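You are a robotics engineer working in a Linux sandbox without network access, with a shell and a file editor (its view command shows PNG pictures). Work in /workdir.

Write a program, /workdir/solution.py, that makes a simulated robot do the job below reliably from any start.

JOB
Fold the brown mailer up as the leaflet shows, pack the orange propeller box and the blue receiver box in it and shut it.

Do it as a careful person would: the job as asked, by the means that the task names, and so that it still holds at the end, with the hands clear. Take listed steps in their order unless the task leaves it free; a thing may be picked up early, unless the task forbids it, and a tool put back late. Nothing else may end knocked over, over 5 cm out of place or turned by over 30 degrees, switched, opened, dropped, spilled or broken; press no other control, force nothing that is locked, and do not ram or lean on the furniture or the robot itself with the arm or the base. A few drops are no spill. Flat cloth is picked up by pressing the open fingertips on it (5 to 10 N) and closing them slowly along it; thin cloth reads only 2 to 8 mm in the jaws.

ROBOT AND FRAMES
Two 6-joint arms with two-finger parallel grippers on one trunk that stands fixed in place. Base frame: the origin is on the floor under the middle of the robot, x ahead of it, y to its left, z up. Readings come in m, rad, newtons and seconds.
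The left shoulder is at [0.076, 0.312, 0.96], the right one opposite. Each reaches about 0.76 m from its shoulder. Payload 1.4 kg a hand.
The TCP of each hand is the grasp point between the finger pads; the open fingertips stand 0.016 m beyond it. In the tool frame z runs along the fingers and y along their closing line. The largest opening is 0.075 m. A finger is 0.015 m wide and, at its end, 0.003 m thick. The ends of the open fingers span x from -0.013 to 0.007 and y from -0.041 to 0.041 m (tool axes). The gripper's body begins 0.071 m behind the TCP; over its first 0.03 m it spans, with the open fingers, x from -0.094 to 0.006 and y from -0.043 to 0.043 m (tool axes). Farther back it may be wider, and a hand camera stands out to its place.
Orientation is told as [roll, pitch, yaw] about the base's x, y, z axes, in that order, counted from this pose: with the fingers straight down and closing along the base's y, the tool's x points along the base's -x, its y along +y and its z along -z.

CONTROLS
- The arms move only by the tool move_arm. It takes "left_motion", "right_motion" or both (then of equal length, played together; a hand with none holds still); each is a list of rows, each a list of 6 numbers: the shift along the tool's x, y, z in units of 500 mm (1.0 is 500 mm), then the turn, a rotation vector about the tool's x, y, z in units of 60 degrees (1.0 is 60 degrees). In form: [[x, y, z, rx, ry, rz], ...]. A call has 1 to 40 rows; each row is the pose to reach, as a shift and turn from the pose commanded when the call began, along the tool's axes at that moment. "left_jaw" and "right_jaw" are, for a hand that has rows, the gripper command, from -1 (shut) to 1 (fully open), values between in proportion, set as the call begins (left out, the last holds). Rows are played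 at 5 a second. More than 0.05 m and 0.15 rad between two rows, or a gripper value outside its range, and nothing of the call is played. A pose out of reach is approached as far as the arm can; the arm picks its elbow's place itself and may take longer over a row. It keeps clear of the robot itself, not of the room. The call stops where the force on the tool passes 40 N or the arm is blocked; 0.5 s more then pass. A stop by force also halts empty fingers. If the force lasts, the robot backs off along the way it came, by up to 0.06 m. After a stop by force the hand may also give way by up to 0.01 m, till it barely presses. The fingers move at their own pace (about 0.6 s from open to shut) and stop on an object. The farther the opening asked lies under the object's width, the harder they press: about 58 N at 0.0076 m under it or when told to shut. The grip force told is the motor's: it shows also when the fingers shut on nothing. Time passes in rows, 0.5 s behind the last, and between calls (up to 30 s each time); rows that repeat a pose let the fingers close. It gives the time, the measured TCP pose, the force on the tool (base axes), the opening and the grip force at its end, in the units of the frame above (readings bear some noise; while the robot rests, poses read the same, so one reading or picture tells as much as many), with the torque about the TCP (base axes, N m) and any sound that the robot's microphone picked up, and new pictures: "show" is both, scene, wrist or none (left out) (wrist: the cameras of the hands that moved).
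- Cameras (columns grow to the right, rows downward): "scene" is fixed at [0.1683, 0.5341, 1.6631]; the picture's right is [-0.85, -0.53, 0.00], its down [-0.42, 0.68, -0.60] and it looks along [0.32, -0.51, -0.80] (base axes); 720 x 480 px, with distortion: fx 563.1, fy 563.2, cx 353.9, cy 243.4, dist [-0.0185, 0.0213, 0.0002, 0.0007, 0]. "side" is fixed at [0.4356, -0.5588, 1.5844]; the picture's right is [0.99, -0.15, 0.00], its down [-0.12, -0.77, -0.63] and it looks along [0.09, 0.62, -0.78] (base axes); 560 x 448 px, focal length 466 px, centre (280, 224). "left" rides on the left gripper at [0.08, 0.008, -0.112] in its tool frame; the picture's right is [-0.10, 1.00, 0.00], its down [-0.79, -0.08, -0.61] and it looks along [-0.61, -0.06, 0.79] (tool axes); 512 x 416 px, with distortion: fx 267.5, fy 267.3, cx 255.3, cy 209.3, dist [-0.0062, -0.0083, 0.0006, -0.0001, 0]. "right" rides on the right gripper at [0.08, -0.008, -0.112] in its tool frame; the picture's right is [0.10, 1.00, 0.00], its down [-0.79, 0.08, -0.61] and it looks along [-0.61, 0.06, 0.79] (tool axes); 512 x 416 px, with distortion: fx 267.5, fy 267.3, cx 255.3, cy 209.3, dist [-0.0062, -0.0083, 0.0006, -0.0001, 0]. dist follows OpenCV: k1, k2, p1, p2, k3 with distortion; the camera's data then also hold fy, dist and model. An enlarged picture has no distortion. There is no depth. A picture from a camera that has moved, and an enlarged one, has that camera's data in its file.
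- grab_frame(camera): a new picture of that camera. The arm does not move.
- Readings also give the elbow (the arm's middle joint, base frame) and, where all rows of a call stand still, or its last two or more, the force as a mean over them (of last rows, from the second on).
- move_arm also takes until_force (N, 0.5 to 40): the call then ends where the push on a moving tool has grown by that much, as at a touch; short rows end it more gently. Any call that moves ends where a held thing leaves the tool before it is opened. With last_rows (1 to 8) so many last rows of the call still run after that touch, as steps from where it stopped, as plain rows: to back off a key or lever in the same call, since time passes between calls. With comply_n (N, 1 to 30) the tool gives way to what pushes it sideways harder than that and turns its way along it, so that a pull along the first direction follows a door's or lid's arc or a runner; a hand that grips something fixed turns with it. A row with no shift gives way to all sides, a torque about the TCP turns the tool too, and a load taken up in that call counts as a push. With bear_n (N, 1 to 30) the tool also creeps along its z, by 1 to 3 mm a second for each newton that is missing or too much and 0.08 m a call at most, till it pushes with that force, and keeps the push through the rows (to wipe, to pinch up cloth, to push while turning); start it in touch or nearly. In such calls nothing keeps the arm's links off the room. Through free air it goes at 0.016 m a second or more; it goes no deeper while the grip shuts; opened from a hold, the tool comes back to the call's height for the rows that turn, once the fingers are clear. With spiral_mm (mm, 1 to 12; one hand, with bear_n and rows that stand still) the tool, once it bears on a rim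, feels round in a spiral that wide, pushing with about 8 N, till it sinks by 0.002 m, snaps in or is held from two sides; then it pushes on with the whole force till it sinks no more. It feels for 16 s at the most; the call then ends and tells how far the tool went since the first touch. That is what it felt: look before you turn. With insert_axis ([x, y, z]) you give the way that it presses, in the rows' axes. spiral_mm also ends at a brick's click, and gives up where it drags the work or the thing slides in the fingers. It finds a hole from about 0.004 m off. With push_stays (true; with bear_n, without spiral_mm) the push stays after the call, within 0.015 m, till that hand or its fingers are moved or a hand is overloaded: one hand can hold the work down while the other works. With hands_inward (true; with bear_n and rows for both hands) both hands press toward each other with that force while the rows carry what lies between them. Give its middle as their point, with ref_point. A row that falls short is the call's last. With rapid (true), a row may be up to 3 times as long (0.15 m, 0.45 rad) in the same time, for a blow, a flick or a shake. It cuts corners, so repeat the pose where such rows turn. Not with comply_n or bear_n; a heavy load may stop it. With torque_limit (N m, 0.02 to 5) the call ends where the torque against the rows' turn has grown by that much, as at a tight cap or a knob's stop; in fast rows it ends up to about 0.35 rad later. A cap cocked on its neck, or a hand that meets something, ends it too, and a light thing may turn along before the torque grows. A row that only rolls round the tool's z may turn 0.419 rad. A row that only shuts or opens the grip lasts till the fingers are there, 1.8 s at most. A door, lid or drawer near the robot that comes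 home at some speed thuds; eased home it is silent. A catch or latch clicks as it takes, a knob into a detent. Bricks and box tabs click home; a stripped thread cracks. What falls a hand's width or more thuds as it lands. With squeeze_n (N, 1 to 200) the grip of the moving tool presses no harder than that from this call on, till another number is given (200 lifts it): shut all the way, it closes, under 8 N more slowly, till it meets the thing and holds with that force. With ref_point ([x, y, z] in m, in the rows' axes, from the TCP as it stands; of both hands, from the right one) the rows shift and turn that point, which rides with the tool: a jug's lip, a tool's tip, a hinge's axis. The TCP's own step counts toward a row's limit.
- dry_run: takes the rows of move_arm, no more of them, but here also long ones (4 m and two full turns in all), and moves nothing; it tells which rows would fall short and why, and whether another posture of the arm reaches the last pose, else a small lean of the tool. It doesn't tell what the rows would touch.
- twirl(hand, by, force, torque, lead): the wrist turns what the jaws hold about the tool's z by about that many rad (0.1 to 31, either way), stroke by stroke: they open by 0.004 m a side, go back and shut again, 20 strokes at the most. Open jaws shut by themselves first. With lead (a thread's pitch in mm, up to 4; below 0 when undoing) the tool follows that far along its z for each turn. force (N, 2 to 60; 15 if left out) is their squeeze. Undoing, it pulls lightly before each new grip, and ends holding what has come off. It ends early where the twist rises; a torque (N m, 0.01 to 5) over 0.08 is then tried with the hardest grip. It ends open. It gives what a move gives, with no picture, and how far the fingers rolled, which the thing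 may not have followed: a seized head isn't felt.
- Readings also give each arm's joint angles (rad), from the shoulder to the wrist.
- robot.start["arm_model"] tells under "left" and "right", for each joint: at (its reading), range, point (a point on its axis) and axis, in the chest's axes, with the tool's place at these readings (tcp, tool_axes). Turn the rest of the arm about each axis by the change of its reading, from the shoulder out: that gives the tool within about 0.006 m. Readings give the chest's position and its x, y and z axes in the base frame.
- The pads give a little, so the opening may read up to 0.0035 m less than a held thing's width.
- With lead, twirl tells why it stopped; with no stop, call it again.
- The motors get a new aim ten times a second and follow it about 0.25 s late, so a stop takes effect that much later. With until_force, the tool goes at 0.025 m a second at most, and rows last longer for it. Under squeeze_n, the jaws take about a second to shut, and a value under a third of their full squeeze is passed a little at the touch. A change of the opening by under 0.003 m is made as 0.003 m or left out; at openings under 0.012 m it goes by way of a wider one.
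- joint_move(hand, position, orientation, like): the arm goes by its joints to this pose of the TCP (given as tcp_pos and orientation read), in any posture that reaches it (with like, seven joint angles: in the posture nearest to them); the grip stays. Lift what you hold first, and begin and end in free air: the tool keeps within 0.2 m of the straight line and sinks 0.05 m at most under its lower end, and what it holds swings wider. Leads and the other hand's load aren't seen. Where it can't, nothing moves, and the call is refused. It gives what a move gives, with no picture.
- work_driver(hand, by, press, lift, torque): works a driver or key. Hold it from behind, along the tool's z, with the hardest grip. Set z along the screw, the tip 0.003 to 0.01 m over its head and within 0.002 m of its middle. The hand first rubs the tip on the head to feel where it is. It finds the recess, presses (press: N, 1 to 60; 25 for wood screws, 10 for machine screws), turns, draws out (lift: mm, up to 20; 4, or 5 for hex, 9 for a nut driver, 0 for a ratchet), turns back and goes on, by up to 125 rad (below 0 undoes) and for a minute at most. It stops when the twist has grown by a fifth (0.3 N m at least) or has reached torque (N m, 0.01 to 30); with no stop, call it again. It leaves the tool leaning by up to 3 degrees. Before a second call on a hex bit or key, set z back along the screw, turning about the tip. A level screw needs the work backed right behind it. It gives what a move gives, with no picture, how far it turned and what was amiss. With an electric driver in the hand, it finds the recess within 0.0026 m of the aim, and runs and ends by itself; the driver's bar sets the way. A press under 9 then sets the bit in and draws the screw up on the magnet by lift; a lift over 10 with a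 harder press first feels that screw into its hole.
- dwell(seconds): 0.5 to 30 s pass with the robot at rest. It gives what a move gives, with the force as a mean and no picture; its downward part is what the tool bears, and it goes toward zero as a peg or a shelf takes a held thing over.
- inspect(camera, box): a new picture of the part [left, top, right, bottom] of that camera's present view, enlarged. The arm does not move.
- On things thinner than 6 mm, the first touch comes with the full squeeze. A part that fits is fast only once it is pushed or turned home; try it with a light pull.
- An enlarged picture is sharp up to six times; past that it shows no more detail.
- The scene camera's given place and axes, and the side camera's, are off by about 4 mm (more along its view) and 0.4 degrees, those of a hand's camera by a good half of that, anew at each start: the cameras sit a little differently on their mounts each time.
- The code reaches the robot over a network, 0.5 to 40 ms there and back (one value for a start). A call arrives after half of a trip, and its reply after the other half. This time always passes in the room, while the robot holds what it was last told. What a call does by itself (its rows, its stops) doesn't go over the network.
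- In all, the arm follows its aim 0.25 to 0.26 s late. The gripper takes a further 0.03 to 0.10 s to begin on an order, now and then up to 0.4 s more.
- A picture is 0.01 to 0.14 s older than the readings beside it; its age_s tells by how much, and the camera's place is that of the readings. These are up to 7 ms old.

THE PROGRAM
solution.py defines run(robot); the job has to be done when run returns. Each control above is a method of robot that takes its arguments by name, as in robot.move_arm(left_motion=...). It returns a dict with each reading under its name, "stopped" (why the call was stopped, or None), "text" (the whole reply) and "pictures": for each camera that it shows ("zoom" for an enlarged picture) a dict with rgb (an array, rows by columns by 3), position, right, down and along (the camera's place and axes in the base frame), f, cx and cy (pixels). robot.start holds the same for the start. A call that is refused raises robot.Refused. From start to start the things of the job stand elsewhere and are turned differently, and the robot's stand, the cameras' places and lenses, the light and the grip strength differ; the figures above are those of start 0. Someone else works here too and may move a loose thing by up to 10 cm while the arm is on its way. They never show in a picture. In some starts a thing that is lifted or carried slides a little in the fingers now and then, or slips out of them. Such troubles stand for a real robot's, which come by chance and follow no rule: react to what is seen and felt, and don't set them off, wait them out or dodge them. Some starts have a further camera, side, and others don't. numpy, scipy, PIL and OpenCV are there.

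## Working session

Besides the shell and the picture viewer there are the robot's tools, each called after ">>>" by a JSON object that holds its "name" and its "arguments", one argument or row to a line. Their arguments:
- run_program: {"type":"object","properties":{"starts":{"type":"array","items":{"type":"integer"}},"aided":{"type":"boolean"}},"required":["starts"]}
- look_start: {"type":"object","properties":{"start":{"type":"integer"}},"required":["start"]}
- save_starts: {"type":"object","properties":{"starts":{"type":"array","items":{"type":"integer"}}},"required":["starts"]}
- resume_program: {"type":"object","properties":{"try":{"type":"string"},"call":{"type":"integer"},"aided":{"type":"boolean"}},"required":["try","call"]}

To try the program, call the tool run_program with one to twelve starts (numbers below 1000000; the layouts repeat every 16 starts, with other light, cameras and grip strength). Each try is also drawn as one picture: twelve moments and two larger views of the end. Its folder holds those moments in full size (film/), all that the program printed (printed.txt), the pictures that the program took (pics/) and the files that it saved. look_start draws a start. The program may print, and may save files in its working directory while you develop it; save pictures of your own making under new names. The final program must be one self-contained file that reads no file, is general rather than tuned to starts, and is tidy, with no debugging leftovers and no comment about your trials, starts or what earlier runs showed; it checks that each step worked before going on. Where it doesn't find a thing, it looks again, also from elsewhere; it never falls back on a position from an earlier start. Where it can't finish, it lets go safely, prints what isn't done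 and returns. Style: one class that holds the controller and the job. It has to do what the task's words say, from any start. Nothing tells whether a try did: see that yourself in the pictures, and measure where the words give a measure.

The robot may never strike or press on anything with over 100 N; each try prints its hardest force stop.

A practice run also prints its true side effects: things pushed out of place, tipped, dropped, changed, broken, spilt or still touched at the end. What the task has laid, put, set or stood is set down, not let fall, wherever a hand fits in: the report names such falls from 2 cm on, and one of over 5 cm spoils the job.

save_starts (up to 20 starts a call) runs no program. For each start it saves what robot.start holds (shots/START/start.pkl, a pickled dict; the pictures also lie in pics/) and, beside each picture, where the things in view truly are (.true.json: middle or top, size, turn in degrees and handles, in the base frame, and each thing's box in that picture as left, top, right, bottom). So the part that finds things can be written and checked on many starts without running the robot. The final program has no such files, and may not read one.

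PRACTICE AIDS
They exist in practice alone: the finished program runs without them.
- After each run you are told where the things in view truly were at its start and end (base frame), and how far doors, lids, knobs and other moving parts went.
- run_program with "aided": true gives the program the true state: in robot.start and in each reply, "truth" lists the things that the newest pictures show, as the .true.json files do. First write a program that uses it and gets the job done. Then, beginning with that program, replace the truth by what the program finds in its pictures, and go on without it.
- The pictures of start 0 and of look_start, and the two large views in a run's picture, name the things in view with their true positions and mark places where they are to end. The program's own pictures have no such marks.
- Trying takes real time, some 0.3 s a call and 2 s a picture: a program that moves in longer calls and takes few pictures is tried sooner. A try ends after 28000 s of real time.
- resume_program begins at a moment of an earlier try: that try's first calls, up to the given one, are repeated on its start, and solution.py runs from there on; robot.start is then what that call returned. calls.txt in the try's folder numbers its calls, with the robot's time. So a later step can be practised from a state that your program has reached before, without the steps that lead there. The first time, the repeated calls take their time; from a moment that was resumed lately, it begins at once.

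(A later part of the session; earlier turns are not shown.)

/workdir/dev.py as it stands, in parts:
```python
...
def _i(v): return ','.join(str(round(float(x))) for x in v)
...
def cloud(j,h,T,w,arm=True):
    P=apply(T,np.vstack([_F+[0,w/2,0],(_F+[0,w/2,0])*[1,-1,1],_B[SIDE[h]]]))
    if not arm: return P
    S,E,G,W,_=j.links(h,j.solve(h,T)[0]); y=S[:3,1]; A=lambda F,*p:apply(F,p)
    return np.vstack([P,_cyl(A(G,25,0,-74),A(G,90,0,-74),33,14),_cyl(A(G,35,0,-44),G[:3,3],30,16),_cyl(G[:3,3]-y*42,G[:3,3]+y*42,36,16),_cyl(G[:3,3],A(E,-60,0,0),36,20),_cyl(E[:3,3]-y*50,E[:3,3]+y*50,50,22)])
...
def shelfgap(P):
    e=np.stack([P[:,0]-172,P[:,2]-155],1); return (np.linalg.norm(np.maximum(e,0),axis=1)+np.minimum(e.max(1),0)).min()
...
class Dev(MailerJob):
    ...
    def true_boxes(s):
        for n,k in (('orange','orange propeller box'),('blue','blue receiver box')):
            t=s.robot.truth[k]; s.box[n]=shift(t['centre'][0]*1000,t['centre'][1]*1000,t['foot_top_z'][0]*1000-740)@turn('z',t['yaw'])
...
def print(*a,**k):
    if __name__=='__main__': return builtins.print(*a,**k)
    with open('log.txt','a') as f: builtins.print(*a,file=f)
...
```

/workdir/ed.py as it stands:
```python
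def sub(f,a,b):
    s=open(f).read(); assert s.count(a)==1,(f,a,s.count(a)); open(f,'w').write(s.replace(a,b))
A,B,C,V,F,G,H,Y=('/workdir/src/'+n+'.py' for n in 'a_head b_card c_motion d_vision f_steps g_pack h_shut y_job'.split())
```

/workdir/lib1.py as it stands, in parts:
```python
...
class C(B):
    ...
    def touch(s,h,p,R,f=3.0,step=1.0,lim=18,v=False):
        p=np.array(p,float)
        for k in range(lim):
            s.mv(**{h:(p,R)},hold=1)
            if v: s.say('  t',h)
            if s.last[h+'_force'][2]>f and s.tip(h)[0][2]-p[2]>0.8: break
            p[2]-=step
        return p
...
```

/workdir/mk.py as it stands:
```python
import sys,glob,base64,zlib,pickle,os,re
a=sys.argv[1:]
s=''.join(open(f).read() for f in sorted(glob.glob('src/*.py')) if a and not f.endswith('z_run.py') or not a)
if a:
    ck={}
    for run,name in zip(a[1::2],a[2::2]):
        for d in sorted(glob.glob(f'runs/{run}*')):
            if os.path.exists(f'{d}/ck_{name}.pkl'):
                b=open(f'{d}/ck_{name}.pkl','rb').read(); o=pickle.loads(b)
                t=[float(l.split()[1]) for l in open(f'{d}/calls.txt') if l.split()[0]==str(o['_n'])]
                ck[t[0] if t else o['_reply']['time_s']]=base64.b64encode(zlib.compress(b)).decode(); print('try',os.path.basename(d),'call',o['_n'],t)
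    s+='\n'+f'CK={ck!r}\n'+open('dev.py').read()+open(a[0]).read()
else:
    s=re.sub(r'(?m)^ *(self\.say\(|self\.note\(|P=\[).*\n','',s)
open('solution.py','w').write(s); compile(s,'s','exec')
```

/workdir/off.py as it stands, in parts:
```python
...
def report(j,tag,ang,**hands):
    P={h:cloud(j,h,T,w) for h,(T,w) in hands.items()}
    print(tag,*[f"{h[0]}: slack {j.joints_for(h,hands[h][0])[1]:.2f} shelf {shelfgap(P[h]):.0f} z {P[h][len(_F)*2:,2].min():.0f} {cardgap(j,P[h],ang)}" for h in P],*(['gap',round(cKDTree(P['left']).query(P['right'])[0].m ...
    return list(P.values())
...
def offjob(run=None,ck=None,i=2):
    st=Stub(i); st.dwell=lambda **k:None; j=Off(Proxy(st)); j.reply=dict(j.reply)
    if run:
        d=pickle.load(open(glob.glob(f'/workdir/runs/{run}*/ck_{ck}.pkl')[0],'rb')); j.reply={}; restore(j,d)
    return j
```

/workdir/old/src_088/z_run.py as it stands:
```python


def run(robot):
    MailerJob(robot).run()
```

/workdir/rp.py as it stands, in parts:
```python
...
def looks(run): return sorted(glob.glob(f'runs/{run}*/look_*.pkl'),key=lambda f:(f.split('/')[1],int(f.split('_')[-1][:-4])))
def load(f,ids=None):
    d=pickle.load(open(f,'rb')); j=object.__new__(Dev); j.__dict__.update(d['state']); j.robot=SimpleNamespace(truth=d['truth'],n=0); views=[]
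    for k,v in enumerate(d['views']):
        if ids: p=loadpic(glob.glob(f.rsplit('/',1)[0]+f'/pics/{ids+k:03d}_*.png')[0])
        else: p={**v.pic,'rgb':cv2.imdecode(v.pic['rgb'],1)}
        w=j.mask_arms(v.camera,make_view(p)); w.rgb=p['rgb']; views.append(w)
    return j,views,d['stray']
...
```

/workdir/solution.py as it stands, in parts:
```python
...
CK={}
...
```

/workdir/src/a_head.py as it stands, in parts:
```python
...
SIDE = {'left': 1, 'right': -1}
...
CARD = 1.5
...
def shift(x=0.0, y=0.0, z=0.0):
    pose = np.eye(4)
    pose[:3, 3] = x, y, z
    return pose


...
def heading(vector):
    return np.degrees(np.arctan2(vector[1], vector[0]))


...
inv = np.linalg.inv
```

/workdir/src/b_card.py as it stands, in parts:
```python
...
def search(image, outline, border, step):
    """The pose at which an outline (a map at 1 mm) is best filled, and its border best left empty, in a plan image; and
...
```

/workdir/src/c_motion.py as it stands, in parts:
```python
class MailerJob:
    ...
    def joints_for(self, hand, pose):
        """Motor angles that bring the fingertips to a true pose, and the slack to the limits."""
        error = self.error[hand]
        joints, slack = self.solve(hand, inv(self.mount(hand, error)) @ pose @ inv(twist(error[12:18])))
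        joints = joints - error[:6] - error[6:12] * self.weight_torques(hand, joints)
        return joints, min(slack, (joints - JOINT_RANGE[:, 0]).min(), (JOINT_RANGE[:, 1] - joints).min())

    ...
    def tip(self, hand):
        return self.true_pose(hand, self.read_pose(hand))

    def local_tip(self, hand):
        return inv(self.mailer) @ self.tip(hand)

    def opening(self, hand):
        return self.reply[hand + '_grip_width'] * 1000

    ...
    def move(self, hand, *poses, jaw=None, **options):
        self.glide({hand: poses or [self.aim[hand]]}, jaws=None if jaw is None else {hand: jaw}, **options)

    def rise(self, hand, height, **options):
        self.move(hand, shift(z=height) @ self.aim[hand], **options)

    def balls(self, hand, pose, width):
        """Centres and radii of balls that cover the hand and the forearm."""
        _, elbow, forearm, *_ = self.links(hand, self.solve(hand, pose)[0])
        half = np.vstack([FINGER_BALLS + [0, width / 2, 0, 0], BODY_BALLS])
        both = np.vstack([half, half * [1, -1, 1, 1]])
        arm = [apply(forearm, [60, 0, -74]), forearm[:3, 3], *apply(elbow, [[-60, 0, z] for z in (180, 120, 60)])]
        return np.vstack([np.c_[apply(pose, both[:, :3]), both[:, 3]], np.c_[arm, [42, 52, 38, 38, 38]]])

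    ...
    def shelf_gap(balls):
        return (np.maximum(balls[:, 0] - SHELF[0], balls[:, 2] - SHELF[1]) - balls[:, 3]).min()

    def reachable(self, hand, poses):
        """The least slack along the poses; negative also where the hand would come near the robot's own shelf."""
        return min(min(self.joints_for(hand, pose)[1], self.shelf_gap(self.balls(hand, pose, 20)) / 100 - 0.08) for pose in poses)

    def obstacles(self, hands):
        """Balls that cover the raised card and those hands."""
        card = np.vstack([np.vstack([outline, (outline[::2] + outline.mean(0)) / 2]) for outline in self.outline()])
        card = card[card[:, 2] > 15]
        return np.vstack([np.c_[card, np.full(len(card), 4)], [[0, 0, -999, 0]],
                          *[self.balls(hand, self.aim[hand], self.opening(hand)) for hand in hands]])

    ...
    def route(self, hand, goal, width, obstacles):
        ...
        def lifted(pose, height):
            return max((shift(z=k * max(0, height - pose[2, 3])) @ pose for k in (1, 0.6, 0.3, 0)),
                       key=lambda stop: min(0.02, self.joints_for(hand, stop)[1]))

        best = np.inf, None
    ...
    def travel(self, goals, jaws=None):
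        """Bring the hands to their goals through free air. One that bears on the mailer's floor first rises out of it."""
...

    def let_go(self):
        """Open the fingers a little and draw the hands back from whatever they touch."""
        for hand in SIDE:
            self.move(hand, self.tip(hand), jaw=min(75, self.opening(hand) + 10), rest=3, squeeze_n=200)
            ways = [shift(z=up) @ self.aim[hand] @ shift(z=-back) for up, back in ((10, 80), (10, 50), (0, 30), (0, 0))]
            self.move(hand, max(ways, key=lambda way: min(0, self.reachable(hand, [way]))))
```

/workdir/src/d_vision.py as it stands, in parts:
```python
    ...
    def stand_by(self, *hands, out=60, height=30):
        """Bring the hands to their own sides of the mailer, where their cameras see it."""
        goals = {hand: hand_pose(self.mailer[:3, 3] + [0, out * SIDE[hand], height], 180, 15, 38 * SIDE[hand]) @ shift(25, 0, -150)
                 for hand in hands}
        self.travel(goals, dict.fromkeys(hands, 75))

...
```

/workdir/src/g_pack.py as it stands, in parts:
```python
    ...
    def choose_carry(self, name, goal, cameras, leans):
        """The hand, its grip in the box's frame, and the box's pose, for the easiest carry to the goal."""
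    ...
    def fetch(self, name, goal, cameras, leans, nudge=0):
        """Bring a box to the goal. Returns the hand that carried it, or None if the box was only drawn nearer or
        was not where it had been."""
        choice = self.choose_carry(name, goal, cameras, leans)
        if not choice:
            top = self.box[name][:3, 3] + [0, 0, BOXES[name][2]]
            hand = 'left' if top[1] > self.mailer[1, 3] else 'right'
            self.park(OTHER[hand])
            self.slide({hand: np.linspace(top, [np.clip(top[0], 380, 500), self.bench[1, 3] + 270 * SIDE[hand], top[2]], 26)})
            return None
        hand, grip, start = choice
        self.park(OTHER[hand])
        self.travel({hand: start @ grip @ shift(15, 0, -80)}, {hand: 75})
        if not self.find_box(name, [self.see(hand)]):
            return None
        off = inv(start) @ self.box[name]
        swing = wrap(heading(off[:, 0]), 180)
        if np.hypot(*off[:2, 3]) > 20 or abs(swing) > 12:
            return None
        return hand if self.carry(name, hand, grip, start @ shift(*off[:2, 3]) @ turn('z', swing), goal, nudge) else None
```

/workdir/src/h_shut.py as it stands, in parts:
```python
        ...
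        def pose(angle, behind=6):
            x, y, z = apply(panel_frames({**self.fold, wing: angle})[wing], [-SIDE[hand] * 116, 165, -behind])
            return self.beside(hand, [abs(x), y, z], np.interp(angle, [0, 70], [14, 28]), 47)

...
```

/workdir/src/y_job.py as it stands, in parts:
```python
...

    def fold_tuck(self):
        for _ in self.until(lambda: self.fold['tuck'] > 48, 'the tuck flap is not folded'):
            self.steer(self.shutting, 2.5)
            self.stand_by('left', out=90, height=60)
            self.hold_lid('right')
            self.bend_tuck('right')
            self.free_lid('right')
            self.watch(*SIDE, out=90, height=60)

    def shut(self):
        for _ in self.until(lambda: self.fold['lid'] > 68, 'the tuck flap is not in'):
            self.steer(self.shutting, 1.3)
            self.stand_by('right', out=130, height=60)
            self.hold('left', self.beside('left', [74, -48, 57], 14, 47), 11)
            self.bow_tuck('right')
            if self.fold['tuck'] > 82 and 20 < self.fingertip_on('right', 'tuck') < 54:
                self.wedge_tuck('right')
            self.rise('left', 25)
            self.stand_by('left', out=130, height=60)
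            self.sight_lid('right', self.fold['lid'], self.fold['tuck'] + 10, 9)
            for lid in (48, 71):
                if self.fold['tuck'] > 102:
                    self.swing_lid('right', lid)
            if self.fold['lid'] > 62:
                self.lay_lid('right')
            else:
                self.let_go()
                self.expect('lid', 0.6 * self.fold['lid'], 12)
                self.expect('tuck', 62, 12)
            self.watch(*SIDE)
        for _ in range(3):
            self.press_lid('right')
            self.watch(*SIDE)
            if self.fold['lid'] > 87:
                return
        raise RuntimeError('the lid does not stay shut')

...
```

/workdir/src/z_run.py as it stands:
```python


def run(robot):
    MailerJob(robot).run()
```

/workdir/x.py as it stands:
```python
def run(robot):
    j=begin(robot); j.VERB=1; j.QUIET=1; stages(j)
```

View /workdir/v/a.png

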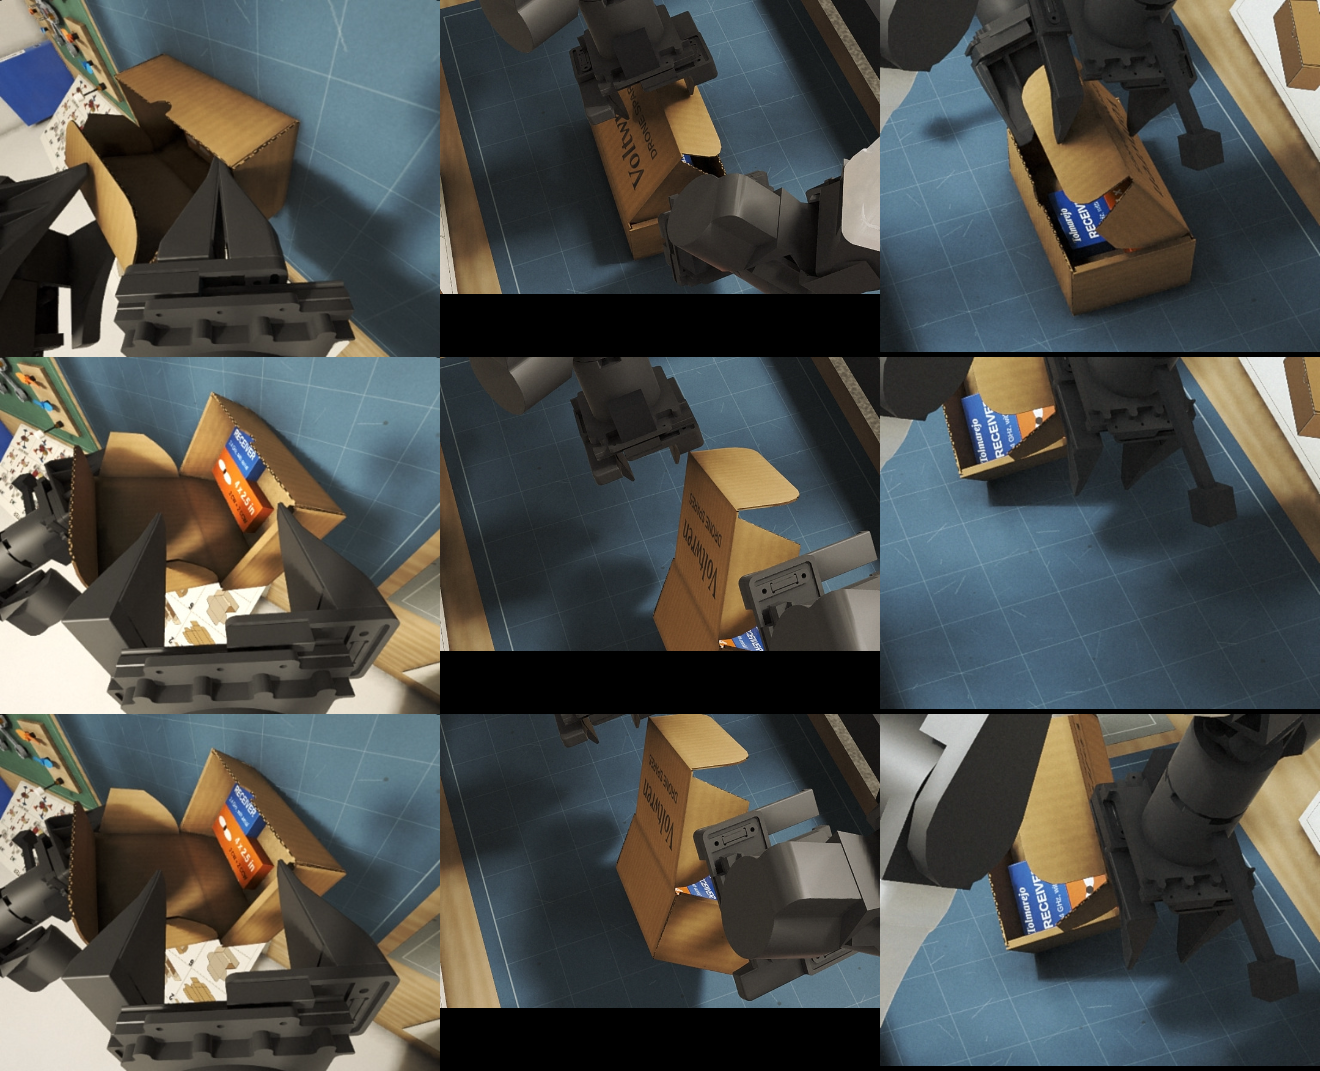

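```bash
cd /workdir && python - <<'E'
exec(open('rp.py').read())
import re
for d in sorted(glob.glob('runs/08[68]*')):
    log=open(d+'/log.txt').read(); m=re.search(r'(?m)^(\d+) bow',log)
    if not m: continue
    n=int(m.group(1)); f=min((f for f in looks(d[5:]) if int(f.split('_')[-1][:-4])>n),key=lambda f:int(f.split('_')[-1][:-4]))
    D=pickle.load(open(f,'rb')); j=object.__new__(Dev); j.__dict__.update(D['state']); j.robot=SimpleNamespace(truth=D['truth'],n=0)
    print(d[5:],j.local_tip('left')[:3,3],(inv(j.mailer)@j.aim['left'])[:3,3],np.round(j.reply['left_force']),re.findall(r'(?m)^\d+ (bow.*)',log)[0][-22:])
E
grep -B4 -A4 "WARN 532" runs/088_start29/log.txt | cut -c1-150; grep -B4 -A4 "WARN 625" runs/088_start25/log.txt | cut -c1-150;  grep -B4 -A4 "FAR 549" runs/088_start31/log.txt | cut -c1-150; sed -n '528,536p' runs/088_start29/calls.txt | tr '\n' ';'
```

```text
086_start20 [-66.3 -43.6  51.5] [-75.3 -46.7  36.7] [-1.  1.  8.] w 60 | 32,92 | 1,2,1,0
086_start21 [-61.2 -48.5  56.1] [-74.3 -48.8  38.1] [-2.  1.  9.]  60 | 28,97 | 1,-2,0,0
086_start26 [-61.7 -49.   56.5] [-74.8 -48.5  37.9] [-1. -0.  9.] 60 | 36,93 | -1,1,-1,0
086_start28 [-65.5 -43.1  50.8] [-74.3 -47.   36.1] [0. 2. 9.] 60 | 30,98 | -1,-1,0,0
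086_start30 [-65.8 -43.4  50.2] [-75.  -47.2  35.4] [-0.  2.  9.]  60 | 31,93 | -3,1,0,0
088_start16 [-64.2 -49.1  57.3] [-74.3 -48.3  42.8] [-2.  0.  8.]  60 | 28,98 | 0,-3,0,0
088_start18 [-66.5 -43.6  50.8] [-75.2 -46.9  36.8] [0. 2. 7.]  60 | 29,97 | -1,3,0,0
088_start23 [-62.8 -50.4  57.4] [-74.  -48.4  42. ] [-1.  0.  9.] 60 | 37,94 | -3,-1,0,0
088_start24 [-62.3 -47.9  56. ] [-74.7 -48.2  37.7] [-2.  0.  8.]  60 | 28,95 | 1,2,-1,0
088_start25 [-66.7 -44.9  50.9] [-74.9 -47.7  39.3] [-0.  2.  8.] 60 | 33,93 | -5,-1,0,0
088_start27 [-65.1 -43.1  51.1] [-74.9 -47.2  35.4] [-1.  1.  8.]  60 | 32,92 | -1,4,0,0
088_start29 [-60.9 -48.6  55.9] [-75.  -48.6  37. ] [-1.  0. 10.] w 60 | 30,95 | 3,1,0,0
088_start31 [-61.  -50.7  56.4] [-73.9 -48.4  40.4] [-1. -0.  9.] w 60 | 31,91 | 0,1,0,0
CK roll_sides 520 t 873.7
525 look eii 0.43 [-2.9 -0.6] 0 
525 packed orange 0,0,0
530 box orange 54.13 0.33 [-2.2  7.4] 0
WARN 532 ['left'] {'gap': 999.0, 'shelf': -16.92, 'slack': 0.48}
533 box orange 48.47 0.34 [-2.4  4.9] -1
WARN 534 ['left'] {'gap': 999.0, 'shelf': 1.7, 'slack': 0.55}
535 above orange l -283,-76,37 e -1,2,1 F 1,-1,1 w 74 box 13,-6,26 tilt 0
537 at orange l -283,-78,5 e -2,0,1 F -1,-1,1 w 74 box -3,-6,-1 tilt 0
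CK roll_sides 613 t 1027.5
618 look eii 0.45 [ 4.8 -0.2] 0 
618 packed orange 0,0,0
623 box orange 64.49 0.37 [ 0.3 -2.8] 0
WARN 625 ['left'] {'gap': 999.0, 'shelf': -24.56, 'slack': 0.41}
626 box orange 25.54 0.21 [-1.5 -3.3] -1
WARN 627 ['left'] {'gap': 999.0, 'shelf': 1.7, 'slack': 0.49}
628 above orange l -288,-84,35 e 0,0,-1 F 0,1,1 w 75 box 12,4,24 tilt 0
630 at orange l -288,-83,3 e 0,1,-1 F -1,0,2 w 75 box -3,3,-4 tilt 0
534 look ic 0.48 [ 0.2 -1. ] 0 {'left front ear': -9}
CK roll_sides 534 t 904.9
540 packed orange 0,0,0,0
545 box orange 42.82 0.47 [ 0.8 -0.9] 0
FAR 549 left [ 11.3  -4.5 -29.3] [ 0. -0. -1.]
555 packed orange 0,0,0,0
560 box orange 64.91 0.47 [ 0.5 -2. ] -1
563 box orange 70.44 0.32 [ 0.4 -2.3] -1
565 above orange l -261,89,37 e -1,-1,1 F 0,-1,0 w 75 box 4,0,29 tilt 0
528 887.2 s grab_frame;529 887.3 s grab_frame;530 887.4 s grab_frame;531 890.7 s move_arm;532 895.5 s move_arm;533 895.5 s grab_frame;534 898.9 s move_arm;535 899.0 s inspect;536 900.9 s move_arm;
```

```bash
cd /workdir && cat > t3.py <<'E'
exec(open('rp.py').read())
for run in ('088_start25','088_start29'):
    j=offjob(run,'roll_sides'); j.true_boxes(); print(j.box['orange'][:3,3],heading(j.box['orange'][:,0]),j.mailer[:3,3])
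    h,grip,start=j.choose_carry('orange',j.mailer@shift(0,6,CARD),(0,180),(15,5,28,36))
    print(h,heading((start@grip)[:,0]),np.degrees(np.arccos(-grip[2,2])))
    for p in (start@grip,shift(z=32)@start@grip,shift(z=45)@start@grip,shift(z=80)@start@grip,shift(z=100)@start@grip,start@grip@shift(15,0,-80)):
        print(round(shelfgap(cloud(j,h,p,75))),round(j.shelf_gap(j.balls(h,p,75))),round(j.reachable(h,[p]),2))
E
python t3.py
```

```text
[339. 183.   0.] 0.0 [ 432.3 -104.8    0. ]
left 180.0 27.999999999999996
13 12 0.04
13 12 0.04
13 12 0.04
17 12 0.04
27 12 0.04
-25 -33 -0.41
[355. 178.   0.] 0.0 [ 431.1 -100.3    0. ]
left 180.0 27.999999999999996
29 28 0.2
29 28 0.2
29 28 0.2
31 28 0.2
41 28 0.2
-15 -23 -0.31
```

```bash
cd /workdir && python - <<'E'
from ed import *
sub(C,'''    def obstacles(self, hands):''','''    def first_in_reach(self, hand, poses):
        """The first of several poses that the arm reaches, or else the one that it misses least."""
        return max(poses, key=lambda pose: min(0.02, self.reachable(hand, [pose])))

    def obstacles(self, hands):''')
sub(C,'''            return max((shift(z=k * max(0, height - pose[2, 3])) @ pose for k in (1, 0.6, 0.3, 0)),
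                       key=lambda stop: min(0.02, self.joints_for(hand, stop)[1]))
''','''            return max((shift(z=k * max(0, height - pose[2, 3])) @ pose for k in (1, 0.6, 0.3, 0)),
                       key=lambda stop: min(0.02, self.joints_for(hand, stop)[1]))
''')
sub(C,'''    def let_go(self):
        """Open the fingers a little and draw the hands back from whatever they touch."""
        for hand in SIDE:
            self.move(hand, self.tip(hand), jaw=min(75, self.opening(hand) + 10), rest=3, squeeze_n=200)
            ways = [shift(z=up) @ self.aim[hand] @ shift(z=-back) for up, back in ((10, 80), (10, 50), (0, 30), (0, 0))]
            self.move(hand, max(ways, key=lambda way: min(0, self.reachable(hand, [way]))))''','''    def draw_back(self, hand):
        """Draw a hand back along its fingers from whatever it touches."""
        ways = [shift(z=up) @ self.tip(hand) @ shift(z=-back) for up, back in ((10, 80), (10, 50), (0, 30), (0, 0))]
        self.move(hand, shift(z=2) @ self.tip(hand), self.first_in_reach(hand, ways))

    def let_go(self):
        for hand in SIDE:
            self.move(hand, self.tip(hand), jaw=min(75, self.opening(hand) + 10), rest=3, squeeze_n=200)
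            self.draw_back(hand)''')
sub(Y,"            self.rise('left', 25)\n","            self.draw_back('left')\n")
sub(G,"""        self.travel({hand: start @ grip @ shift(15, 0, -80)}, {hand: 75})
""","""        lookouts = [shift(z=80 - 80 * k) @ start @ grip @ shift(15 * k, 0, -80 * k) for k in (1, 0.6, 0.3, 0)]
        self.travel({hand: self.first_in_reach(hand, lookouts)}, {hand: 75})
""")
E
grep -n "self.rise(" src/*.py | cut -c1-140
cat > t3.py <<'E'
exec(open('rp.py').read())
for run in ('088_start27','088_start23'):
    j,views,st=load(looks(run)[-1] if 0 else [f for f in looks(run) if int(f.split('_')[-1][:-4])>int(__import__('re').search(r'(?m)^(\d+) bow',open(f'runs/{run}/log.txt').read()).group(1))][0])
    o=offjob(run,'fold_tuck'); t={h:j.tip(h) for h in SIDE}; o.__dict__.update({k:v for k,v in j.__dict__.items() if k!='robot'}); o.aim=t; o.fold['tuck']=120; o.fold['lid']=32
    play=o.play
    def p(paths,jaws=None,**k):
        for T in paths['left']: report(o,_i((inv(o.mailer)@T)[:3,3]),o.fold,left=(T,(jaws or {}).get('left',0)),right=(o.aim['right'],40))
        play(paths,jaws,**k)
    o.play=p; o.draw_back('left'); o.stand_by('left',out=130,height=60)
E
python t3.py
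```

```text
src/c_motion.py:233:                self.rise(hand, 75 - self.aim[hand][2, 3], rest=0)
src/c_motion.py:252:            self.rise(hand, -np.clip((force - self.push(hand)) / 3, 1, 3), rest=0)
src/f_steps.py:104:        self.rise(hand, 40, rest=0)
src/f_steps.py:133:        self.rise(hand, 45)
src/f_steps.py:134:        self.rise(OTHER[hand], 30)
src/f_steps.py:213:            self.rise(hand, 60)
src/f_steps.py:321:        self.rise(hand, 70)
src/g_pack.py:71:        self.rise(hand, 80 - self.aim[hand][2, 3])
src/h_shut.py:122:        self.rise(hand, 40)
src/h_shut.py:135:        self.rise(hand, 40)
-65,-43,53 l: slack 0.82 shelf 63 z 72 {'front': 0, 'left front ear': 2, 'left outer': 3, 'left top': 1, 'left inner': 2, 'left wing': 6} r: slack 0.48 shelf 199 z 188 {'lid': 1, 'tuck': 8} gap 79
-77,-47,64 l: slack 0.79 shelf 60 z 83 {'front': 3, 'left front ear': 6, 'left outer': 7, 'left top': 5, 'left inner': 5} r: slack 0.48 shelf 199 z 188 {'lid': 1, 'tuck': 8} gap 82
-89,-51,76 l: slack 0.76 shelf 56 z 94 {} r: slack 0.48 shelf 199 z 188 {'lid': 1, 'tuck': 8} gap 87
-101,-55,87 l: slack 0.74 shelf 53 z 106 {} r: slack 0.48 shelf 199 z 188 {'lid': 1, 'tuck': 8} gap 93
-114,-58,98 l: slack 0.72 shelf 51 z 117 {} r: slack 0.48 shelf 199 z 188 {'lid': 1, 'tuck': 8} gap 101
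-126,-62,110 l: slack 0.70 shelf 48 z 129 {} r: slack 0.48 shelf 199 z 188 {'lid': 1, 'tuck': 8} gap 111
-126,-62,110 l: slack 0.70 shelf 48 z 129 {} r: slack 0.48 shelf 199 z 188 {'lid': 1, 'tuck': 8} gap 111
-126,-62,130 l: slack 0.73 shelf 55 z 149 {} r: slack 0.48 shelf 199 z 188 {'lid': 1, 'tuck': 8} gap 74
-126,-62,150 l: slack 0.76 shelf 63 z 169 {} r: slack 0.48 shelf 199 z 188 {'lid': 1, 'tuck': 8} gap 63
-140,-64,153 l: slack 0.76 shelf 64 z 175 {} r: slack 0.48 shelf 199 z 188 {'lid': 1, 'tuck': 8} gap 73
-155,-65,156 l: slack 0.77 shelf 66 z 182 {} r: slack 0.48 shelf 199 z 188 {'lid': 1, 'tuck': 8} gap 83
-169,-66,160 l: slack 0.78 shelf 69 z 188 {} r: slack 0.48 shelf 199 z 188 {'lid': 1, 'tuck': 8} gap 94
-184,-67,163 l: slack 0.79 shelf 73 z 195 {} r: slack 0.48 shelf 199 z 188 {'lid': 1, 'tuck': 8} gap 105
-198,-69,166 l: slack 0.81 shelf 77 z 201 {} r: slack 0.48 shelf 199 z 188 {'lid': 1, 'tuck': 8} gap 117
-213,-70,169 l: slack 0.84 shelf 82 z 208 {} r: slack 0.48 shelf 199 z 188 {'lid': 1, 'tuck': 8} gap 129
-213,-70,169 l: slack 0.84 shelf 82 z 208 {} r: slack 0.48 shelf 199 z 188 {'lid': 1, 'tuck': 8} gap 129
-213,-70,169 l: slack 0.84 shelf 82 z 208 {} r: slack 0.48 shelf 199 z 188 {'lid': 1, 'tuck': 8} gap 129
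-63,-50,59 l: slack 0.65 shelf 55 z 77 {'front': 1, 'left front ear': 9, 'left outer': 9, 'left top': 7, 'left inner': 7, 'left wing': 6} r: slack 0.40 shelf 196 z 185 {'lid': 0, 'tuck': 7} gap 71
-75,-54,71 l: slack 0.63 shelf 51 z 88 {'front': 11, 'left top': 12, 'left inner': 12} r: slack 0.40 shelf 196 z 185 {'lid': 0, 'tuck': 7} gap 76
-87,-57,82 l: slack 0.61 shelf 48 z 99 {} r: slack 0.40 shelf 196 z 185 {'lid': 0, 'tuck': 7} gap 81
-100,-61,93 l: slack 0.60 shelf 46 z 111 {} r: slack 0.40 shelf 196 z 185 {'lid': 0, 'tuck': 7} gap 88
-112,-65,104 l: slack 0.59 shelf 43 z 122 {} r: slack 0.40 shelf 196 z 185 {'lid': 0, 'tuck': 7} gap 97
-124,-68,115 l: slack 0.60 shelf 43 z 133 {} r: slack 0.40 shelf 196 z 185 {'lid': 0, 'tuck': 7} gap 109
-124,-68,115 l: slack 0.60 shelf 43 z 133 {} r: slack 0.40 shelf 196 z 185 {'lid': 0, 'tuck': 7} gap 109
-124,-68,150 l: slack 0.65 shelf 56 z 168 {} r: slack 0.40 shelf 196 z 185 {'lid': 0, 'tuck': 7} gap 63
-139,-68,153 l: slack 0.67 shelf 59 z 174 {} r: slack 0.40 shelf 196 z 185 {'lid': 0, 'tuck': 7} gap 72
-154,-68,156 l: slack 0.68 shelf 62 z 181 {} r: slack 0.40 shelf 196 z 185 {'lid': 0, 'tuck': 7} gap 81
-169,-68,160 l: slack 0.70 shelf 66 z 188 {} r: slack 0.40 shelf 196 z 185 {'lid': 0, 'tuck': 7} gap 92
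-184,-68,163 l: slack 0.73 shelf 70 z 194 {} r: slack 0.40 shelf 196 z 185 {'lid': 0, 'tuck': 7} gap 103
-199,-68,166 l: slack 0.76 shelf 75 z 201 {} r: slack 0.40 shelf 196 z 185 {'lid': 0, 'tuck': 7} gap 114
-214,-68,169 l: slack 0.79 shelf 81 z 208 {} r: slack 0.40 shelf 196 z 185 {'lid': 0, 'tuck': 7} gap 126
-214,-68,169 l: slack 0.79 shelf 81 z 208 {} r: slack 0.40 shelf 196 z 185 {'lid': 0, 'tuck': 7} gap 126
-214,-68,169 l: slack 0.79 shelf 81 z 208 {} r: slack 0.40 shelf 196 z 185 {'lid': 0, 'tuck': 7} gap 126
```

```bash
cd /workdir && cp -r src old/src_089; python mk.py x.py; cat > sm.sh <<'E'
# sm.sh run : short summary of the notable log lines
for d in /workdir/runs/$1*; do echo "== $(basename $d) $(grep '^CK' $d/log.txt | awk '{printf "%s ", $3}')"; grep -E "INTERR|WARN|STOP|FAR|NOTE|DRY|UNFIN|Trace" $d/log.txt | grep -v "left the tool" | cut -c1-170; tail -1 $d/log.txt | tr -d "'{}" | tr ',' '\n' | awk -F: '{if ($2<87||$2>93) printf "%s:%s ",$1,$2}'; grep '^{.*blue' $d/log.txt | tail -1; done
E
```

```text
(no output)
```

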